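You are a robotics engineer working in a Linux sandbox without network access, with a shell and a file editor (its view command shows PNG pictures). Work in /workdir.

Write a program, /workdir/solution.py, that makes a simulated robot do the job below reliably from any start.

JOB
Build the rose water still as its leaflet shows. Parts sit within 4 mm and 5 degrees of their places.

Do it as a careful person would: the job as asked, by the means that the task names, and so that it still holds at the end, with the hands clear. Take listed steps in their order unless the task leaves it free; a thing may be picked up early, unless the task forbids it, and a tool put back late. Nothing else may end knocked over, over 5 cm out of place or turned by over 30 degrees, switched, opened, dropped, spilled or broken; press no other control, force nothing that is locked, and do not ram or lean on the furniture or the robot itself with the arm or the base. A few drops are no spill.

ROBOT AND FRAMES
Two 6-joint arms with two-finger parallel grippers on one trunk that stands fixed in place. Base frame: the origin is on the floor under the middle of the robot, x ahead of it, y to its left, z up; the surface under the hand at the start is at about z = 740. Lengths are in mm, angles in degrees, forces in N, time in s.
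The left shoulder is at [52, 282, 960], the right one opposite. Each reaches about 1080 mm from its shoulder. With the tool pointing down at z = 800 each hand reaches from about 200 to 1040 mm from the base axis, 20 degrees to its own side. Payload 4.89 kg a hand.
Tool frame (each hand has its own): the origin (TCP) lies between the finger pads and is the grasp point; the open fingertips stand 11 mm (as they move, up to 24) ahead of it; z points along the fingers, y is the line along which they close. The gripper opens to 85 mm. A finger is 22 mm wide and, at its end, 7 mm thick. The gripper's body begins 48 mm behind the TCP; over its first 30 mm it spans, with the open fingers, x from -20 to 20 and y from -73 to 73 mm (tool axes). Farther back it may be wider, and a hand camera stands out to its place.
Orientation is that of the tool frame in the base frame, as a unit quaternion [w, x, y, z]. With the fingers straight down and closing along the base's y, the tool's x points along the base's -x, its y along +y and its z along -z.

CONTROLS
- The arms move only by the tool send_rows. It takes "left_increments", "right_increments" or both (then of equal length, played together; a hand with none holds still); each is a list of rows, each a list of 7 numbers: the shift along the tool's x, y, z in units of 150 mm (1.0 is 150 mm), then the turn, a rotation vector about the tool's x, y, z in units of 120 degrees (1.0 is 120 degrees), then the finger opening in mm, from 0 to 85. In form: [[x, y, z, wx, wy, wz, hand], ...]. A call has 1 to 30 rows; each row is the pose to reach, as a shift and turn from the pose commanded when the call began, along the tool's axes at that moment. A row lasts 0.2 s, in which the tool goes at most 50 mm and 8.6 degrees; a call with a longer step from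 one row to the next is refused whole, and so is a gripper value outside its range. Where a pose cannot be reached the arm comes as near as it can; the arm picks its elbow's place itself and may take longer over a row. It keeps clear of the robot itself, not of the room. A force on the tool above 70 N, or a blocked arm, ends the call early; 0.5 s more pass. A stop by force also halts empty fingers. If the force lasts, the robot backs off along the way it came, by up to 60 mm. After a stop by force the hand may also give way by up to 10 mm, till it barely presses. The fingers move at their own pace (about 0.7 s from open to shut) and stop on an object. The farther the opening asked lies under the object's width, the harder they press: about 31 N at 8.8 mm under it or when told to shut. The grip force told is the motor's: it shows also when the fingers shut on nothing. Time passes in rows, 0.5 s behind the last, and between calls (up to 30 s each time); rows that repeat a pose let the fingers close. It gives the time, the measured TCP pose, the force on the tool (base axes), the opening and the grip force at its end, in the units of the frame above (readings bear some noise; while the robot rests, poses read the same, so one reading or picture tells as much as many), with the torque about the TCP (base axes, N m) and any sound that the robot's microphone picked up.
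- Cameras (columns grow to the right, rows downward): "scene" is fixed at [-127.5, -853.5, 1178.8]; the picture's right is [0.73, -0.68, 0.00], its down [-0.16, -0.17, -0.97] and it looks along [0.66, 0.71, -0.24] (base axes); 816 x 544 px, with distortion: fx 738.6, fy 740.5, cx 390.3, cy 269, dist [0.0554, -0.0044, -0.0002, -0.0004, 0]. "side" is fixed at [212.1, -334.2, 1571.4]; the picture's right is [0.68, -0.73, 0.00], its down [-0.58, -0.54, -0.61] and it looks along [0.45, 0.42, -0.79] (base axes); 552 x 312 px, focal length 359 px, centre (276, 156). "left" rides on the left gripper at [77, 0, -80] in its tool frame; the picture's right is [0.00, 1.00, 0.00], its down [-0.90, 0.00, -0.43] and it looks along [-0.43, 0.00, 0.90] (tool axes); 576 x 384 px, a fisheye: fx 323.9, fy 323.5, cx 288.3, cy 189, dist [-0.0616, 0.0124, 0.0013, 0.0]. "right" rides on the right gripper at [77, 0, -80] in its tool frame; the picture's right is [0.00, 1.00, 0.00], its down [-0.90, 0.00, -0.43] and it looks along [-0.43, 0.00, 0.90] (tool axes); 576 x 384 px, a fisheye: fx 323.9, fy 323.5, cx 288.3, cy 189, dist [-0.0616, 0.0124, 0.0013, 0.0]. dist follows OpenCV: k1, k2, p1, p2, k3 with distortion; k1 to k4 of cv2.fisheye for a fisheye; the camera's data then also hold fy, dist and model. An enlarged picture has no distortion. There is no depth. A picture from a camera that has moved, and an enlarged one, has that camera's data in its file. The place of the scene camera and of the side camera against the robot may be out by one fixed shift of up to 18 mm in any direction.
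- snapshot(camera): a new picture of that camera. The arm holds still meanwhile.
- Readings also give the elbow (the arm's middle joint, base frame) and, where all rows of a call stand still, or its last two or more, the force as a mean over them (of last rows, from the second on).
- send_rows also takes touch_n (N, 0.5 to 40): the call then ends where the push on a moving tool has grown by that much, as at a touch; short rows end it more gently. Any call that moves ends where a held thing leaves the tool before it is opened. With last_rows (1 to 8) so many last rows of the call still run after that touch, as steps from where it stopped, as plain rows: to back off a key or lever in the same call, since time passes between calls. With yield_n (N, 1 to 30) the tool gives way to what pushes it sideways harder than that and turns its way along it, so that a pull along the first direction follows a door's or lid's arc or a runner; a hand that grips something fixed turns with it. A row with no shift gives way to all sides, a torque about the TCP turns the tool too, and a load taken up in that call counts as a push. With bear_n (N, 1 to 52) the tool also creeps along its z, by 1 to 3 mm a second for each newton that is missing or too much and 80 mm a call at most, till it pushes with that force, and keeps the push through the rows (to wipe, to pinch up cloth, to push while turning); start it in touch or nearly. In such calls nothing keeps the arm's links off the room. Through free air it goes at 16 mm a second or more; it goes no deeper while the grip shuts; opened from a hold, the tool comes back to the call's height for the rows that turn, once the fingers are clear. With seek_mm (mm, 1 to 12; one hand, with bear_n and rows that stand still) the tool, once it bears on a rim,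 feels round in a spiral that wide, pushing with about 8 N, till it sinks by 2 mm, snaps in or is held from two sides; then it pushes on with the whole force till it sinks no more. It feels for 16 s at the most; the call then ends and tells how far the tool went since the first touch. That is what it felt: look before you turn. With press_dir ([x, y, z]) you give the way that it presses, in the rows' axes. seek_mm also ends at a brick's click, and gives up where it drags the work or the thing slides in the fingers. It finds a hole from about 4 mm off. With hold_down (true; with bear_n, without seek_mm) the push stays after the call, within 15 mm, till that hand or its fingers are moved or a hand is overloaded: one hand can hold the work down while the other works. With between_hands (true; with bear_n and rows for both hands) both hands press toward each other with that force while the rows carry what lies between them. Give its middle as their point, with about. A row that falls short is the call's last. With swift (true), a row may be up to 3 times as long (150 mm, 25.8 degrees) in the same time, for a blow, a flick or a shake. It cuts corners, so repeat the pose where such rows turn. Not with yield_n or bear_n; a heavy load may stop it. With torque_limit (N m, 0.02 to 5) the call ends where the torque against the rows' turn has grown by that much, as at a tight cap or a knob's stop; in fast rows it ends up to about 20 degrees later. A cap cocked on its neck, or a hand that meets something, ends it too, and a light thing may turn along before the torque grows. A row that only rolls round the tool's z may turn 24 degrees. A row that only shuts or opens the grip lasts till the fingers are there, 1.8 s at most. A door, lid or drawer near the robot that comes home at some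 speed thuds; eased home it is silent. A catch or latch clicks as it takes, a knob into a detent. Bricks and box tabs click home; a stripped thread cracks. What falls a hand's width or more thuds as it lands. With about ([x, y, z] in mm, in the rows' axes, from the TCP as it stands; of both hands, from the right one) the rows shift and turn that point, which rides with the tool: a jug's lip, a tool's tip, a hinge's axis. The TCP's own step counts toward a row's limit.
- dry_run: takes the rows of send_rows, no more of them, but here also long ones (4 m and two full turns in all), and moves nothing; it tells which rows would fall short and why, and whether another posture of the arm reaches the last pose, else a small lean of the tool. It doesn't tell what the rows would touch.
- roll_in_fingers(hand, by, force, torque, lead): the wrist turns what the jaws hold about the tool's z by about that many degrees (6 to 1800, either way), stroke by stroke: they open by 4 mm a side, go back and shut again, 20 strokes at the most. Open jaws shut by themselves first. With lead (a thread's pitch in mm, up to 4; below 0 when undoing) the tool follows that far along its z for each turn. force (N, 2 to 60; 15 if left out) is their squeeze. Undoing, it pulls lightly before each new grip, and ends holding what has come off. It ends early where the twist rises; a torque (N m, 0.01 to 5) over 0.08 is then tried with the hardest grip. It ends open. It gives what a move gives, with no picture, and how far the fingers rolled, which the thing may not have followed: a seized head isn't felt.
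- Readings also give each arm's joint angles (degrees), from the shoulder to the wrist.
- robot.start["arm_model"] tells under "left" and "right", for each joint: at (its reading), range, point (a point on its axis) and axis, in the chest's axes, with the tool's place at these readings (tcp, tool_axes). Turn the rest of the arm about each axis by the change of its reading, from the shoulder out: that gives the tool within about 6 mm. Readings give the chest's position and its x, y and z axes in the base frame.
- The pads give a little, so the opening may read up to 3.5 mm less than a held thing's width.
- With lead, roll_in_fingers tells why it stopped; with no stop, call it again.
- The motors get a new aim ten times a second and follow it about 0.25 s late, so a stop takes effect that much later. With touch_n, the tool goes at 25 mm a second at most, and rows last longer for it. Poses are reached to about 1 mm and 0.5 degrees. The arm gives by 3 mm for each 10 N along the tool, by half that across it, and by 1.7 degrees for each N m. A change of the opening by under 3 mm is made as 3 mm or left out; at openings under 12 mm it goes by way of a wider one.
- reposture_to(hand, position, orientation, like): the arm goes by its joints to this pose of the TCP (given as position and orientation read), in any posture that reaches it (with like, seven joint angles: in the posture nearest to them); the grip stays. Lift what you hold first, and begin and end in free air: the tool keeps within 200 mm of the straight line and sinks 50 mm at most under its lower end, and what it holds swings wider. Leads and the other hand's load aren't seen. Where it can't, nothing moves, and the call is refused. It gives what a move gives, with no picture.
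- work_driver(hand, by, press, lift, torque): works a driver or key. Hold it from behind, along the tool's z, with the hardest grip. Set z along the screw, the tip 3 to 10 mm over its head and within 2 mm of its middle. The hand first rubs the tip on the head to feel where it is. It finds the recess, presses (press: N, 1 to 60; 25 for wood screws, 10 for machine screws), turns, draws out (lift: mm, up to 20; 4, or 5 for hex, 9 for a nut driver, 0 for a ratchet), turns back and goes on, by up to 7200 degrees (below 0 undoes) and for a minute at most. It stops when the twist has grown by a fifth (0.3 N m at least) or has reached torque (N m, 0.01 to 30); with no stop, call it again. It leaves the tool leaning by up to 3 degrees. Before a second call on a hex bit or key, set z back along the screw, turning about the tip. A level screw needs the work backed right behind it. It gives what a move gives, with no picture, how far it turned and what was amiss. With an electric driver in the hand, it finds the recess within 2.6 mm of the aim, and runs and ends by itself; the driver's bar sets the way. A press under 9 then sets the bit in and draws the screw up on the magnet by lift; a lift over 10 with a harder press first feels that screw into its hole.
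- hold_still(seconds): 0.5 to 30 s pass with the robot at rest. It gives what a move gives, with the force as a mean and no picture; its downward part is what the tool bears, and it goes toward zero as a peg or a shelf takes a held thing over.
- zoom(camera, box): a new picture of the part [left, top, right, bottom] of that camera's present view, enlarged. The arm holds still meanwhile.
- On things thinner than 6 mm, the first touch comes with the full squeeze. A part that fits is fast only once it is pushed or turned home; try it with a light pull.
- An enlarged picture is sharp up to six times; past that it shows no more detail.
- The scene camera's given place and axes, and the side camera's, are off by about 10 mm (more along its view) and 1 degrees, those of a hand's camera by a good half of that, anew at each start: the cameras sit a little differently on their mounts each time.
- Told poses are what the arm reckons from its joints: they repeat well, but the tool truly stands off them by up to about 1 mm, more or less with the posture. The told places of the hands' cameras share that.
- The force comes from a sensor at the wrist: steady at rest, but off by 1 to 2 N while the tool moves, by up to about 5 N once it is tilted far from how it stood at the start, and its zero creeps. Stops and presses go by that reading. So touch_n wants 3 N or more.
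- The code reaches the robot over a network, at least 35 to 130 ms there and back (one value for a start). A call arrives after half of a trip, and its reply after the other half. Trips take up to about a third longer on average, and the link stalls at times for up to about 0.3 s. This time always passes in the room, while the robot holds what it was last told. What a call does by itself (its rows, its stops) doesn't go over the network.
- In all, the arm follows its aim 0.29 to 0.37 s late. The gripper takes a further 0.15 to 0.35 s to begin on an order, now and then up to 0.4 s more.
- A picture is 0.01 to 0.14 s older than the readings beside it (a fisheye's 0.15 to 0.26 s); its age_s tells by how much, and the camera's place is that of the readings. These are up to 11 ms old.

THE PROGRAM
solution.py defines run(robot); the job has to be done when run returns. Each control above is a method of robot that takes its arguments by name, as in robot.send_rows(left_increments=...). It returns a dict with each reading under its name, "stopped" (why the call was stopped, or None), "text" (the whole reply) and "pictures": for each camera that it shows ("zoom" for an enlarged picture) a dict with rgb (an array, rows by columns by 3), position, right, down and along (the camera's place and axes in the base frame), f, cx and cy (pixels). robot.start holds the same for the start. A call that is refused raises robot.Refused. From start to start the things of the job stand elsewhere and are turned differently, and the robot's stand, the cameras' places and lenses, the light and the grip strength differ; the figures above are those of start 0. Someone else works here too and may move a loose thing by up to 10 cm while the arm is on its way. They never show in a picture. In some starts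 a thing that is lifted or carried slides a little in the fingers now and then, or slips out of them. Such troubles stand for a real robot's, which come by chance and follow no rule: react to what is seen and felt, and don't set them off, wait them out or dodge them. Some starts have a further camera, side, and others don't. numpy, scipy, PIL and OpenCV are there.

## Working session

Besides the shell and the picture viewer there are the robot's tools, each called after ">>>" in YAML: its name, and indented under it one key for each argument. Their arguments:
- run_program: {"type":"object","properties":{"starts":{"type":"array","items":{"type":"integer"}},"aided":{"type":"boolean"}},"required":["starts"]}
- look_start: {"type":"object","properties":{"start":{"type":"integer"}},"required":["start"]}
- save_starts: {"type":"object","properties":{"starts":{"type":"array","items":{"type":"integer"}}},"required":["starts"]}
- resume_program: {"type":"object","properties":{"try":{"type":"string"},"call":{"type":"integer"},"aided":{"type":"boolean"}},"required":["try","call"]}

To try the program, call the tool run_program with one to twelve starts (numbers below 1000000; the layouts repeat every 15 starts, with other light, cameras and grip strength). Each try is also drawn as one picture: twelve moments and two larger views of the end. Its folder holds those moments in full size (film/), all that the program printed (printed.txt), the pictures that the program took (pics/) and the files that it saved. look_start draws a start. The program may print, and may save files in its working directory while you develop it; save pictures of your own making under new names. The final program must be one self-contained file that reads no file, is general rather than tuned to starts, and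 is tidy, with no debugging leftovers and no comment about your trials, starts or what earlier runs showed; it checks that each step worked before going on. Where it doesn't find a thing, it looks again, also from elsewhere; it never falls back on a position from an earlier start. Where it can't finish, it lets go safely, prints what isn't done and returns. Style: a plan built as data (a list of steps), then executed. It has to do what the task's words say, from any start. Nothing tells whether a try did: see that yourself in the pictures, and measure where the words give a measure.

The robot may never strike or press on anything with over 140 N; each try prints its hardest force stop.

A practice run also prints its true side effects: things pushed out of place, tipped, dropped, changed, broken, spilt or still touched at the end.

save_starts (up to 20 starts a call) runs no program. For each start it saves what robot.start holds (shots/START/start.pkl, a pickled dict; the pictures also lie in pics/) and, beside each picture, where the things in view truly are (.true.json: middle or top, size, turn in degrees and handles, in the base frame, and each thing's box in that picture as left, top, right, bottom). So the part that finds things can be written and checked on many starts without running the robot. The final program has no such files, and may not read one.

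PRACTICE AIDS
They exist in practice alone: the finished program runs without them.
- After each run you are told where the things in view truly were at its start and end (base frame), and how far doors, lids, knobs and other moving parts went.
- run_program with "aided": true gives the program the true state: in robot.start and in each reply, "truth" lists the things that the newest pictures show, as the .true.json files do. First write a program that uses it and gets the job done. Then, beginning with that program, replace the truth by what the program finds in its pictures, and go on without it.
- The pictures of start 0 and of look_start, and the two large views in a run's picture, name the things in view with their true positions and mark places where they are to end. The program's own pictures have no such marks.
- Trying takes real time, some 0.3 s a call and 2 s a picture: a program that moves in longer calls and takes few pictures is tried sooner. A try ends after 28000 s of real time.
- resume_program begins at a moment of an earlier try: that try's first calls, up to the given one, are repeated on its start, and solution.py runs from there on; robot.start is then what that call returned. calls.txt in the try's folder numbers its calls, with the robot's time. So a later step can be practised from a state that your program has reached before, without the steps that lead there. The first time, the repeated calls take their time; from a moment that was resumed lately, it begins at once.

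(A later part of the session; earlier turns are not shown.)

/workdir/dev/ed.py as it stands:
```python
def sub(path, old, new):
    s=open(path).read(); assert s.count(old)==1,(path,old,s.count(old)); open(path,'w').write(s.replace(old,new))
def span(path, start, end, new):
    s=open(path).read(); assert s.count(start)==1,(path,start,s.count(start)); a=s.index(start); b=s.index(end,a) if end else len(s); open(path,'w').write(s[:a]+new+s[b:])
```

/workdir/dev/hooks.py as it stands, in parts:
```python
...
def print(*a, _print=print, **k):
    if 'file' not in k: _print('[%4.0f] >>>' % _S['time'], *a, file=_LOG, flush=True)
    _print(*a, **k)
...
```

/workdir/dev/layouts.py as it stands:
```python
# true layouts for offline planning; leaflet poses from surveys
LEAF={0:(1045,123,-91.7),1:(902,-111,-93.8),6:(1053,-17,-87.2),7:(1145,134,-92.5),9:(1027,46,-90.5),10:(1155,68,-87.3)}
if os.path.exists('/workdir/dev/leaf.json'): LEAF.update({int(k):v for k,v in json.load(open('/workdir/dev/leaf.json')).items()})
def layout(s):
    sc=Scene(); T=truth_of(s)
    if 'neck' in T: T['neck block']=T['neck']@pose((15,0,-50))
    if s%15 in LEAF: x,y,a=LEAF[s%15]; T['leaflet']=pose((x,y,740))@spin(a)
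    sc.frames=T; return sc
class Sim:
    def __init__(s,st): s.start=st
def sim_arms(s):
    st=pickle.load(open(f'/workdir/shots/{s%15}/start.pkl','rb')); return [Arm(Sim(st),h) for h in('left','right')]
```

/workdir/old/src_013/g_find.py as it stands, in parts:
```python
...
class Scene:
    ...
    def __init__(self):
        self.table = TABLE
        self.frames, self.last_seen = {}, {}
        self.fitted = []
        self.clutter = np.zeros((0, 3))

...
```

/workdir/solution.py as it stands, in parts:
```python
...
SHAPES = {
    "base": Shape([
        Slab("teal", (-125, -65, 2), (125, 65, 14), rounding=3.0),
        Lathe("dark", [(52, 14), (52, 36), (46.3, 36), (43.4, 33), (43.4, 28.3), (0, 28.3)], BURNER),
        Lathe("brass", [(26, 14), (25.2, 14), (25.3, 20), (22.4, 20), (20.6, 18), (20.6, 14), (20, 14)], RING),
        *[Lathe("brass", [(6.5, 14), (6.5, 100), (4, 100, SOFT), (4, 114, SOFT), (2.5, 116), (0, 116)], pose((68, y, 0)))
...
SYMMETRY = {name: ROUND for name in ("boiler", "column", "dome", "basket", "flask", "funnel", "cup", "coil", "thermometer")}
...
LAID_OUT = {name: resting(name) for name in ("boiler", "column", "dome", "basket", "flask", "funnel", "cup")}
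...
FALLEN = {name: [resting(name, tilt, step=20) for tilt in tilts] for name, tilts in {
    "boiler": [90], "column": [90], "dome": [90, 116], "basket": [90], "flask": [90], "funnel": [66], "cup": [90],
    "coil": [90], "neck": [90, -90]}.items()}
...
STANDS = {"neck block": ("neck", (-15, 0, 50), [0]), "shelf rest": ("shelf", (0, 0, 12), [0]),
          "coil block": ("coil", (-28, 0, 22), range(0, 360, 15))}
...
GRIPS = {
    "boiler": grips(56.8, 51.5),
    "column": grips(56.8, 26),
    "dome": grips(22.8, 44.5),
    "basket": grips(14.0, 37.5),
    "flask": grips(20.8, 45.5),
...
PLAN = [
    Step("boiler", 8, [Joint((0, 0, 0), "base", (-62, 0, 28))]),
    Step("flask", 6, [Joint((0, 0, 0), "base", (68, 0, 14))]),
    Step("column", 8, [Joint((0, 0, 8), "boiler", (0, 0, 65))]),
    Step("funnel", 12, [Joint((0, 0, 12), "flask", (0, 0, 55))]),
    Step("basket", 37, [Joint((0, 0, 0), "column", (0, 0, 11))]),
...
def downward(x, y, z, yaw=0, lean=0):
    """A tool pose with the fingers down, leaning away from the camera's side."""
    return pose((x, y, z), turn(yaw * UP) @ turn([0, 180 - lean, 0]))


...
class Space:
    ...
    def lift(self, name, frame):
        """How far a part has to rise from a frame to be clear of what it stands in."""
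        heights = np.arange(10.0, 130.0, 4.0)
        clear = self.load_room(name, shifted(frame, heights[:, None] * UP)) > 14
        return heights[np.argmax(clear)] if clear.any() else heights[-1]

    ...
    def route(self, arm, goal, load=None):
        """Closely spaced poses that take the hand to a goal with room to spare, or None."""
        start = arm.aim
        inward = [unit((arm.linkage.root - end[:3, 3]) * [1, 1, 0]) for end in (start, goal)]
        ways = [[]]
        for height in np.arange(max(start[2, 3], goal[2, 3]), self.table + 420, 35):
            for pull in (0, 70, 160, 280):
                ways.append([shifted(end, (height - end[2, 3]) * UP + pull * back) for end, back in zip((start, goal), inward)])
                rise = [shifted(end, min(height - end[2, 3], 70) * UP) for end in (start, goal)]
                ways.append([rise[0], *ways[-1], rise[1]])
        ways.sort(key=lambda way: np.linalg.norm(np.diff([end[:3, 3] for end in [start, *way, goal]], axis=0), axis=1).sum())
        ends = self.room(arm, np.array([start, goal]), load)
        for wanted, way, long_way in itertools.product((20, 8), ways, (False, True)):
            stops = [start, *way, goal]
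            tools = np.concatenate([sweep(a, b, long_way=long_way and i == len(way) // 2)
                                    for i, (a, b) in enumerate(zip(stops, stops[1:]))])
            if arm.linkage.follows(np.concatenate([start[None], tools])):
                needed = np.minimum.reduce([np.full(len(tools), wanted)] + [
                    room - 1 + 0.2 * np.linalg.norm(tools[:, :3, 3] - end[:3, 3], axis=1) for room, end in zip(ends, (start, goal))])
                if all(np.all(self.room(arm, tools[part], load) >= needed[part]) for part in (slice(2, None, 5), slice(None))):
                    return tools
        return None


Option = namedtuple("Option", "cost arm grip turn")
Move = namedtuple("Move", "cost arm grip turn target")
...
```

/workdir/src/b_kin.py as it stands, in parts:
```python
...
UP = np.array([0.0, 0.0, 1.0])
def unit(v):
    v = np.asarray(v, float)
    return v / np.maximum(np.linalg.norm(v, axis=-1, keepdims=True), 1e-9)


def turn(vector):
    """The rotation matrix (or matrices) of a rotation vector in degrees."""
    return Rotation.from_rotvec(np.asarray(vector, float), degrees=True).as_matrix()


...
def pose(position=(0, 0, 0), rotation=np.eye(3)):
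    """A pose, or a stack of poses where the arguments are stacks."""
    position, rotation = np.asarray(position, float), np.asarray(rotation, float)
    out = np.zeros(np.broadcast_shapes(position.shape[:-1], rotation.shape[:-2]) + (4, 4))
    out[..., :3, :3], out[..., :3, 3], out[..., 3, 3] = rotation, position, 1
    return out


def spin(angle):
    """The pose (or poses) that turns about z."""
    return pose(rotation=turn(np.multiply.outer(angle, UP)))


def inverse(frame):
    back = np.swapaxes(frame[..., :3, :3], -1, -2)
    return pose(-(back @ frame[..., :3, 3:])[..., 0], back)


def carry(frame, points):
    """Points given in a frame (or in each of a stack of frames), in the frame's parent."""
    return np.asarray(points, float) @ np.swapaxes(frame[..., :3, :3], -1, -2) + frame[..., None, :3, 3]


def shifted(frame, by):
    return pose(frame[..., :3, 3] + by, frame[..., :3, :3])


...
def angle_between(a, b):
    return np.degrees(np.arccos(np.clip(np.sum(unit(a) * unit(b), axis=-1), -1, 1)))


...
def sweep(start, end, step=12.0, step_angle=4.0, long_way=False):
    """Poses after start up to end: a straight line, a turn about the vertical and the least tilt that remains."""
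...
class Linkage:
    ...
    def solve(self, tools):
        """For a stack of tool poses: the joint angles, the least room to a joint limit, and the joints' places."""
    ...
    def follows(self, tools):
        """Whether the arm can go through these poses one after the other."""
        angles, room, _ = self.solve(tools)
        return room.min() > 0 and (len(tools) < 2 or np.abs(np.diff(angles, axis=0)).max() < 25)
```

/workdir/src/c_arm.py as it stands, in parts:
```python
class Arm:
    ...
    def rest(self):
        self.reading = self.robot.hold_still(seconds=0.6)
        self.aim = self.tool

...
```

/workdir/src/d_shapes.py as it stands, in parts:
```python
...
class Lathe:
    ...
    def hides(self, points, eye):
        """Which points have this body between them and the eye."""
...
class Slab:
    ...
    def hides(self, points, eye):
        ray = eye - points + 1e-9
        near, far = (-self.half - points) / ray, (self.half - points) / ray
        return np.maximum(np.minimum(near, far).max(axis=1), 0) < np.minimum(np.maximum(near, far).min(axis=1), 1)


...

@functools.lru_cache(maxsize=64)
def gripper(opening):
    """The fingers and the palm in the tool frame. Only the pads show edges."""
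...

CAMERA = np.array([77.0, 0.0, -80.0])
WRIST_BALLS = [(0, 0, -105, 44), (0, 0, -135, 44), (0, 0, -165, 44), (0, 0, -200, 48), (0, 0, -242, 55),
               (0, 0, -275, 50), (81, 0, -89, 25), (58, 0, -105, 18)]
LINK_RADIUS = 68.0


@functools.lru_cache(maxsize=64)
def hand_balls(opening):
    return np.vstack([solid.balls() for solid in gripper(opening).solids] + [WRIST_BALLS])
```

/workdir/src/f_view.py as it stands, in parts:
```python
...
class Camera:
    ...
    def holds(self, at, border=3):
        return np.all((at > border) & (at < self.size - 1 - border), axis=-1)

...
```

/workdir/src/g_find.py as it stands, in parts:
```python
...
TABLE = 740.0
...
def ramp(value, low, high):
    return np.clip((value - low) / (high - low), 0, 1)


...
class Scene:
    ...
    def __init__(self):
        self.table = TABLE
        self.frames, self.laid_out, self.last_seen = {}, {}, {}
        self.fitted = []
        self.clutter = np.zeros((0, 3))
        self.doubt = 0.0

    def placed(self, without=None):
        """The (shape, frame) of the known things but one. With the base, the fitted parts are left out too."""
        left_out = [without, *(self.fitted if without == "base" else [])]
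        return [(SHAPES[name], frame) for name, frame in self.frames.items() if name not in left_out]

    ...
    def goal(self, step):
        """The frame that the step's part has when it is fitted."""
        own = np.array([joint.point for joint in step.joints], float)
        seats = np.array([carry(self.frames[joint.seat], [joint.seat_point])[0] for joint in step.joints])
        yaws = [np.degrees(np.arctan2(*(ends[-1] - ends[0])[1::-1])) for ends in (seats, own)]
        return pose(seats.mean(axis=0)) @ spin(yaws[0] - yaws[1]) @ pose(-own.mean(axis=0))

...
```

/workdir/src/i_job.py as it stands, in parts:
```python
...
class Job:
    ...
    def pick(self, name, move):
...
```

```bash
cd /workdir && cat > src/h_plan.py <<'E'


# ---------------------------------------------------------------------------------------------------- planning

HOVERS = np.array([100.0, 75.0, 50.0])
BEST_ROOM = 25.0
# The degrees that a plan keeps from the joints' limits, so that it still works when a part slides a little.
PLAY = 7.0
RELAY_COST = 3.0
# The frames in which the swan neck can be passed from hand to hand.
MEETINGS = np.array([pose((x, 0, TABLE + 280)) @ spin(yaw) @ pose(rotation=turn([roll, 0, 0]))
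                     for x in (580, 680) for yaw in (90, -90) for roll in range(0, 360, 15)])

Load = namedtuple("Load", "name frame origin")
Option = namedtuple("Option", "cost arm grip turn")
Handover = namedtuple("Handover", "arm grip frame")
Move = namedtuple("Move", "cost pick handovers stopover")


def downward(x, y, z, yaw=0, lean=0):
    """A tool pose with the fingers down, leaning away from the camera's side."""
    return pose((x, y, z), turn(yaw * UP) @ turn([0, 180 - lean, 0]))


def backed(tool, distance):
    return tool @ pose(np.multiply.outer(distance, -UP))


def aside(arm, tool):
    """The way out of a handover: back along the fingers, then to the arm's own side."""
    back = backed(tool, HOVERS[-1])
    return [back, shifted(back, (0, 120 * arm.linkage.side, 0))]


def reaching(grip):
    return min(grip.width + 18, 85)


def releasing(grip):
    return min(grip.width + 11, 85)


class Space:
    """Measures how much room an arm has among the things on the table and in front of the wall behind the leaflet."""

    def __init__(self, scene, without=None):
        self.table, self.placed, self.doubt = scene.table, scene.placed(without), scene.doubt
        self.wall = scene.frames["leaflet"][0, 3] + 95 if "leaflet" in scene.frames else np.inf
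        points = [carry(frame, shape.points) for shape, frame in self.placed]
        self.tree = cKDTree(np.vstack(points + [scene.clutter, -UP]))

    def room_of(self, centres, radii):
        """The least gap between a set of balls and what stands about, for each of a stack of such sets."""
        radii = np.broadcast_to(radii, centres.shape[:-1])
        gaps = np.minimum(centres[..., 2] - self.table, self.wall - centres[..., 0]) - radii
        for size in (radii < 10), (radii >= 10):
            low = size & (centres[..., 2] - radii < self.tree.maxes[2] + BEST_ROOM)
            if low.any():
                far = self.tree.query(centres[low], distance_upper_bound=radii[low].max() + BEST_ROOM)[0]
                gaps[low] = np.minimum(gaps[low], far - radii[low])
        return np.minimum(gaps.min(axis=-1), BEST_ROOM)

    def hand_room(self, tools, opening):
        balls = hand_balls(round(opening))
        return self.room_of(carry(tools, balls[:, :3]), balls[:, 3])

    def arm_room(self, arm, tools):
        elbow, outer, knuckle, centre = np.swapaxes(arm.linkage.solve(tools)[2], 0, 1)
        forearm = [outer + share * (elbow - outer) for share in np.linspace(0, 0.8, 7)]
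        wrist = [(outer + knuckle) / 2, knuckle, (knuckle + centre) / 2]
        return self.room_of(np.stack(forearm + wrist, axis=1), LINK_RADIUS)

    def load_room(self, name, frames):
        points = SHAPES[name].points
        return self.room_of(carry(frames, points[::len(points) // 400 + 1]), 0.0)

    def room(self, arm, tools):
        """The room that an arm has at each of some poses, with the hand as it is now and with what it holds."""
        room = np.minimum(self.hand_room(tools, arm.opening), self.arm_room(arm, tools))
        return np.minimum(room, self.load_room(arm.load.name, tools @ arm.load.frame)) if arm.load else room

    def lift(self, name, frame):
        """How far a part has to rise from a frame to be clear of what it stands in."""
        heights = np.arange(10.0, 130.0, 4.0)
        clear = self.load_room(name, shifted(frame, heights[:, None] * UP)) > 14
        return heights[np.argmax(clear)] if clear.any() else heights[-1]

    def unseen(self, point, tools):
        """From which of the poses the hand's camera cannot see a point."""
        eyes, hidden = carry(tools, [CAMERA])[:, 0], np.zeros(len(tools), bool)
        for shape, frame in self.placed:
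            hidden |= shape.hides(carry(inverse(frame), eyes), carry(inverse(frame), [point])[0])
        return hidden

    def strain(self, arm, path, opening, least_play):
        """What it costs an arm to make each of some short moves. The path holds a stack of poses for each stage."""
        stages, count = np.shape(path)[:2]
        angles, play, _ = arm.linkage.solve(np.concatenate(path))
        angles, play = angles.reshape(stages, count, -1), play.reshape(stages, count).min(axis=0)
        across, tilt = -arm.linkage.side * path[0][:, 1, 3], angle_between(path[0][:, :3, 2], -UP)
        able = (play > least_play) & (np.ptp(angles, axis=0).max(axis=1) < 70) & (across < 330) & (tilt < 96)
        costs = (2 * ramp(play, 22, 0) ** 2 + (tilt / 45) ** 2 + 1.5 * ramp(across, -100, 330) ** 2 +
                 np.abs(angles[0, :, 5]) / 400 + self.doubt * np.random.random(count))
        if able.any():
            tools = np.concatenate(np.array(path)[:, able])
            hand, links = (room.reshape(stages, -1).min(axis=0)
                           for room in (self.hand_room(tools, opening), self.arm_room(arm, tools)))
            costs[able] += 3 * ramp(hand, 16, 0) ** 2 + 3 * ramp(links, BEST_ROOM, 0)
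            able[able] = np.minimum(hand, links) > 1.5
        return np.where(able, costs, np.inf)

    def options(self, arms, name, frame, grips, opening, least_play=PLAY):
        """For each arm and grip, the best way to hold a part in a frame, among its turns that look the same."""
        rise, found = (self.lift(name, frame) + 5) * UP, []
        for arm, grip in itertools.product(arms, grips):
            tools = frame @ SYMMETRY[name] @ grip.tool
            path = [tools, backed(tools, HOVERS[-1] / 2), backed(tools, HOVERS[-1]), shifted(tools, rise)]
            costs = grip.cost + self.strain(arm, path, opening(grip), least_play)
            if np.isfinite(costs).any():
                costs += self.unseen(carry(tools[0], [15 * UP])[0], path[2])
            found.append(Option(costs.min(), arm, grip, SYMMETRY[name][np.argmin(costs)]))
        return found

    def meeting_costs(self, arm, grip):
        """What it costs to hold a part with a grip in each of the meetings, with the arm all on its own side."""
        tools, balls = MEETINGS @ grip.tool, np.array([(0, 0, 0, 14), *WRIST_BALLS])
        hand = arm.linkage.side * carry(tools, balls[:, :3])[..., 1] - balls[:, 3]
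        links = arm.linkage.side * arm.linkage.solve(tools)[2][..., 1] - LINK_RADIUS
        own, costs = np.hstack([hand, links]).min(axis=1) > 8, np.full(len(tools), np.inf)
        if own.any():
            costs[own] = self.strain(arm, [tools[own], *aside(arm, tools[own])], reaching(grip), PLAY) / 2
        return costs

    def route(self, arm, goal):
        """Closely spaced poses that take the hand to a goal with room to spare, or None."""
        ends, ways = np.array([arm.aim, goal]), [[]]
        inward = unit((arm.linkage.root - ends[:, :3, 3]) * [1, 1, 0])
        for height in np.arange(ends[:, 2, 3].max(), self.table + 420, 35):
            rise = (height - ends[:, 2, 3])[:, None] * UP
            for pull in (0, 70, 160, 280):
                first, last = shifted(ends, np.minimum(rise, 70))
                over = list(shifted(ends, rise + pull * inward))
                ways += [over, [first, *over, last]]
        ways = [np.array([arm.aim, *way, goal]) for way in ways]
        ways.sort(key=lambda stops: np.linalg.norm(np.diff(stops[:, :3, 3], axis=0), axis=1).sum())
        end_room = self.room(arm, ends)
        for wanted, stops, long_way in itertools.product((20, 8), ways, (False, True)):
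            tools = np.concatenate([sweep(stops[i], stops[i + 1], long_way=long_way and i == len(stops) // 2 - 1)
                                    for i in range(len(stops) - 1)])
            if arm.linkage.follows(np.concatenate([ends[:1], tools])):
                from_ends = np.linalg.norm(tools[:, None, :3, 3] - ends[:, :3, 3], axis=2)
                needed = np.minimum((end_room - 1 + 0.2 * from_ends).min(axis=1), wanted)
                if all(np.all(self.room(arm, tools[some]) >= needed[some]) for some in (np.s_[2::5], np.s_[:])):
                    return tools
        return None


def resting_places(scene, name):
    """Frames in which a part can be put down: in the midst of the kit, where there is most room."""
    kit = np.array([frame[:2, 3] for thing, frame in {**scene.frames, **scene.laid_out}.items() if thing != "leaflet"])
    spots = np.stack(np.meshgrid(*np.linspace(kit.min(axis=0), kit.max(axis=0), 30).T), axis=-1).reshape(-1, 2)
    gaps = np.minimum(cKDTree(Space(scene, name).tree.data[:, :2]).query(spots)[0], 140)
    spots = spots[np.argsort(0.1 * np.abs(spots - (600, 0)).sum(axis=1) - gaps)]
    spots = spots[[0, np.argmax(np.linalg.norm(spots - spots[0], axis=1) > 150)]]
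    rests = ([] if name in STANDS else [LAID_OUT[name]]) + FALLEN[name][:1]
    return [pose([*spot, scene.table]) @ spin(yaw) @ pose(-carry(rest.frame, [SHAPES[name].middle])[0] * [1, 1, 0]) @
            rest.frame for rest in rests for spot in spots for yaw in rest.yaws[::3]]


def cheapest(choices):
    return min(choices, key=lambda choice: choice.cost)


def direct_move(picks, places):
    return cheapest(Move(pick.cost + place.cost, pick, [], None) for pick, place in zip(picks, places))


def move_by_handover(space, picks, places):
    """The best move in which the hands may pass the part to and fro."""
    meeting = np.array([space.meeting_costs(pick.arm, pick.grip) for pick in picks])
    left = np.array([pick.arm.hand == "left" for pick in picks])
    to_go, handovers = np.array([place.cost for place in places]), [[] for _ in picks]
    for givers in left, ~left, left:
        offers = np.where(givers[:, None], np.inf, meeting + to_go[:, None])
        totals = meeting + offers.min(axis=0) + RELAY_COST
        for giver in np.flatnonzero(givers & (totals.min(axis=1) < to_go)):
            where = np.argmin(totals[giver])
            taker = np.argmin(offers[:, where])
            to_go[giver] = totals[giver, where]
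            handovers[giver] = [Handover(picks[taker].arm, picks[taker].grip, MEETINGS[where]), *handovers[taker]]
    return cheapest(Move(pick.cost + rest, pick, ways, None) for pick, rest, ways in zip(picks, to_go, handovers))


def plan_move(scene, arms, name, goal):
    """The best way to take a part to its goal: directly, from hand to hand, or by way of a stopover on the table."""
    space, grips = Space(scene, name), GRIPS[name]
    picks = space.options(arms, name, scene.frames[name], grips, reaching)
    places = space.options(arms, name, goal, grips, releasing)
    moves = [direct_move(picks, places)]
    if moves[0].cost > cheapest(picks).cost + cheapest(places).cost + RELAY_COST + 1:
        if name == "neck":
            return move_by_handover(space, picks, places)
        for frame in resting_places(scene, name):
            between = space.options(arms, name, frame, grips, reaching)
            first, second = direct_move(picks, between), direct_move(between, places)
            moves.append(Move(first.cost + second.cost + RELAY_COST, first.pick, [], frame))
    return cheapest(moves)
E
python3 - <<'E'
exec(open('dev/ed.py').read())
span('src/d_shapes.py','WRIST_BALLS = ','@functools.lru_cache(maxsize=64)\ndef hand_balls','''CAMERA = np.array([77.0, 0.0, -80.0])
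WRIST_BALLS = [(0, 0, -105, 44), (0, 0, -135, 44), (0, 0, -165, 44), (0, 0, -200, 48), (0, 0, -242, 55),
               (0, 0, -275, 50), (81, 0, -89, 25), (58, 0, -105, 18)]
LINK_RADIUS = 68.0


''')
sub('src/g_find.py','self.frames, self.last_seen = {}, {}','self.frames, self.laid_out, self.last_seen = {}, {}, {}')
E
cat > dev/t11.py <<'E'
exec(open('dev/common.py').read()); exec(open('dev/layouts.py').read())
def simulate(sc,arms,st):
    n=st.part; goal=sc.goal(st); out=[]
    for k in range(3):
        m=plan_move(sc,arms,n,goal); tg=goal if m.stopover is None else m.stopover
        if not np.isfinite(m.cost): out.append(n[:4]+' NONE'); break
        a,g=m.pick.arm,m.pick.grip; sp=Space(sc,n); pick=sc.frames[n]@m.pick.turn@g.tool
        a.opening=reaching(g); a.load=None; bad=' r1!'*(Space(sc).route(a,backed(pick,HOVERS[-1])) is None)
        a.aim=shifted(pick,sp.lift(n,sc.frames[n])*UP); a.load=Load(n,inverse(g.tool),None); a.opening=g.width; hands=a.hand[0].upper()
        for h in m.handovers:
            bad+=' rg!'*(sp.route(a,h.frame@g.tool) is None); a.aim=aside(a,h.frame@g.tool)[1]; a.load=None
            bad+=' rp!'*(sp.route(a,downward(450,650*a.linkage.side,1100)) is None); a.aim=downward(450,650*a.linkage.side,1100)
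            hands+='(%.0f,%.0f)'%(angle_between((h.frame@g.tool)[:3,2],-UP),angle_between((h.frame@h.grip.tool)[:3,2],-UP))
            a,g=h.arm,h.grip; a.aim=downward(450,650*a.linkage.side,1100); bad+=' rt!'*(sp.route(a,aside(a,h.frame@g.tool)[1]) is None); a.aim=h.frame@g.tool; a.load=Load(n,inverse(g.tool),None); hands+=a.hand[0].upper()
        put=tg@sp.options([a],n,tg,[g],releasing)[0].turn@g.tool
        bad+=' r2!'*(sp.route(a,shifted(put,sp.lift(n,tg)*UP)) is None); a.aim=backed(put,HOVERS[-1]); a.load=None
        out.append('%s %s%.1f %d/%d%s%s'%(n[:4],hands,m.cost,angle_between(pick[:3,2],-UP),angle_between(put[:3,2],-UP),bad,' RELAY'*(m.stopover is not None)))
        sc.frames[n]=tg
        if m.stopover is None: break
    sc.frames[n]=goal; return out
if __name__=='__main__' and 't11' in sys.argv[0]:
  for s in map(int,sys.argv[1:]):
    sc=layout(s); arms=sim_arms(s); out=[]; t0=time.time()
    for a in arms: a.aim=downward(450,650*a.linkage.side,1100)
    for st in PLAN:
        if st.part in sc.frames: out+=simulate(sc,arms,st)
        else: sc.frames[st.part]=sc.goal(st)
    print(s,'%.0fs'%(time.time()-t0),' | '.join(out),flush=True)
E
python3 - <<'E'
import pickle,glob,json,numpy as np
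L={}
for p in glob.glob('/workdir/data/survey*.pkl'):
    d=pickle.load(open(p,'rb')); f=d['scene']['frames']['leaflet']; L[d['start']%15]=[round(f[0,3]),round(f[1,3]),round(float(np.degrees(np.arctan2(f[1,0],f[0,0]))),1)]
json.dump(L,open('/workdir/dev/leaf.json','w')); print(sorted(L))
E
export OMP_NUM_THREADS=1; (python3 dev/t11.py 0 1 2 3 4 5 6 > /tmp/a.txt 2>&1 &) ; python3 dev/t11.py 14 7 8 9 10 11 12 13 2>&1 | tail -12; sleep 5; cat /tmp/a.txt
```

```text
[0, 2, 3, 4, 5, 6, 7, 8, 9, 10, 11, 12, 13]
14 9s boil L0.8 15/15 | flas L0.7 15/15 | colu L0.8 15/15 | funn L1.3 15/15 | bask L1.7 15/15 | dome L0.8 15/15 | shel R2.3 29/29 | cup R1.7 29/29 | coil R3.2 29/29 | neck L(26,32)R7.9 29/29 | ther R2.9 31/40
7 13s boil L0.5 15/15 | flas L0.0 0/0 | colu L0.5 15/15 | funn L0.0 0/0 | bask L1.5 15/15 | dome L3.1 45/45 | shel L0.6 0/0 | cup R3.8 45/45 | coil L2.3 15/15 | neck L3.3 33/33 | ther L3.2 30/40
8 20s boil L0.0 0/0 | flas R0.3 0/0 | colu L0.0 0/0 | funn R0.3 0/0 | bask L1.0 0/0 | dome L0.0 0/0 | shel R0.5 0/0 | cup R0.3 0/0 | coil R1.7 0/0 | neck L0.2 0/0 | ther R3.0 30/40
9 19s boil L0.0 0/0 | flas L0.2 0/0 | colu L0.6 15/15 | funn L0.2 0/0 | bask L1.0 0/0 | dome L0.0 0/0 | shel R1.0 0/0 | cup L0.1 0/0 | coil L2.0 0/0 | neck L0.2 0/0 | ther R3.8 30/40 r1!
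10 16s boil L0.5 0/0 | flas L3.0 30/30 | colu L0.7 15/15 | funn R0.4 0/0 | bask L1.6 15/15 | dome L0.7 15/15 | shel R0.4 0/0 | cup R0.1 0/0 | coil R3.0 29/29 | neck L0.5 0/0 | ther R3.1 30/40
11 14s boil L0.0 0/0 | flas L0.5 0/0 | colu L0.0 0/0 | funn R0.7 15/15 | bask L1.0 0/0 | dome L0.0 0/0 | shel R0.9 15/15 | cup R0.7 15/15 | coil R2.1 15/15 | neck L0.8 0/0 | ther R4.0 31/40
12 15s boil L0.0 0/0 | flas L0.5 0/0 | colu L0.0 0/0 | funn L0.5 0/0 | bask L1.0 0/0 | dome L0.0 0/0 | shel R0.9 15/15 | cup R0.7 15/15 | coil R2.1 15/15 | neck L0.8 0/0 | ther R3.6 21/50
13 17s boil L0.0 0/0 | flas R0.2 0/0 | colu L0.0 0/0 | funn R0.2 0/0 | bask L1.0 0/0 | dome L0.0 0/0 | shel R0.4 0/0 | cup R0.2 0/0 | coil R1.6 0/0 | neck L0.4 0/0 | ther R3.6 30/40
0 20s boil L0.0 0/0 | flas L0.1 0/0 | colu L0.0 0/0 | funn R0.2 0/0 | bask L1.0 0/0 | dome L0.0 0/0 | shel R0.4 0/0 | cup L0.2 0/0 | coil R1.6 0/0 | neck L0.4 0/0 | ther R4.2 21/50
1 22s boil L0.1 0/0 | flas R0.2 0/0 | colu L0.8 14/14 | funn R0.0 0/0 | bask L1.0 0/0 | dome L0.0 0/0 | shel R0.2 0/0 | cup R0.1 0/0 | coil R1.5 0/0 | neck L0.5 0/0 | ther R3.2 30/40
2 19s boil L0.5 0/0 | flas L0.3 0/0 | colu L0.5 0/0 | funn R0.0 0/0 | bask L1.4 0/0 | dome L0.5 0/0 | shel R0.3 0/0 | cup R0.1 0/0 | coil R1.5 0/0 | neck L0.5 0/0 | ther R3.0 30/40
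3 15s boil L0.0 0/0 | flas L0.2 0/0 | colu L0.0 0/0 | funn L0.2 0/0 | bask L1.0 0/0 | dome L0.0 0/0 | shel R1.4 15/15 | cup L0.6 15/15 | coil R3.2 29/29 | neck L1.2 14/14 | ther L3.2 30/40
4 18s boil L0.0 0/0 | flas R0.3 0/0 | colu L0.1 0/0 | funn R0.3 0/0 | bask L1.0 0/0 | dome L0.1 0/0 | shel R0.6 0/0 | cup R0.2 0/0 | coil R1.7 0/0 | neck L0.3 0/0 | ther R3.2 30/40
5 17s boil L0.0 0/0 | flas R0.0 0/0 | colu L0.0 0/0 | funn R0.0 0/0 | bask L1.0 0/0 | dome L1.5 29/29 | shel R0.2 0/0 | cup R0.0 0/0 | coil R1.6 0/0 | neck L1.0 15/15 | ther R3.4 30/40
```

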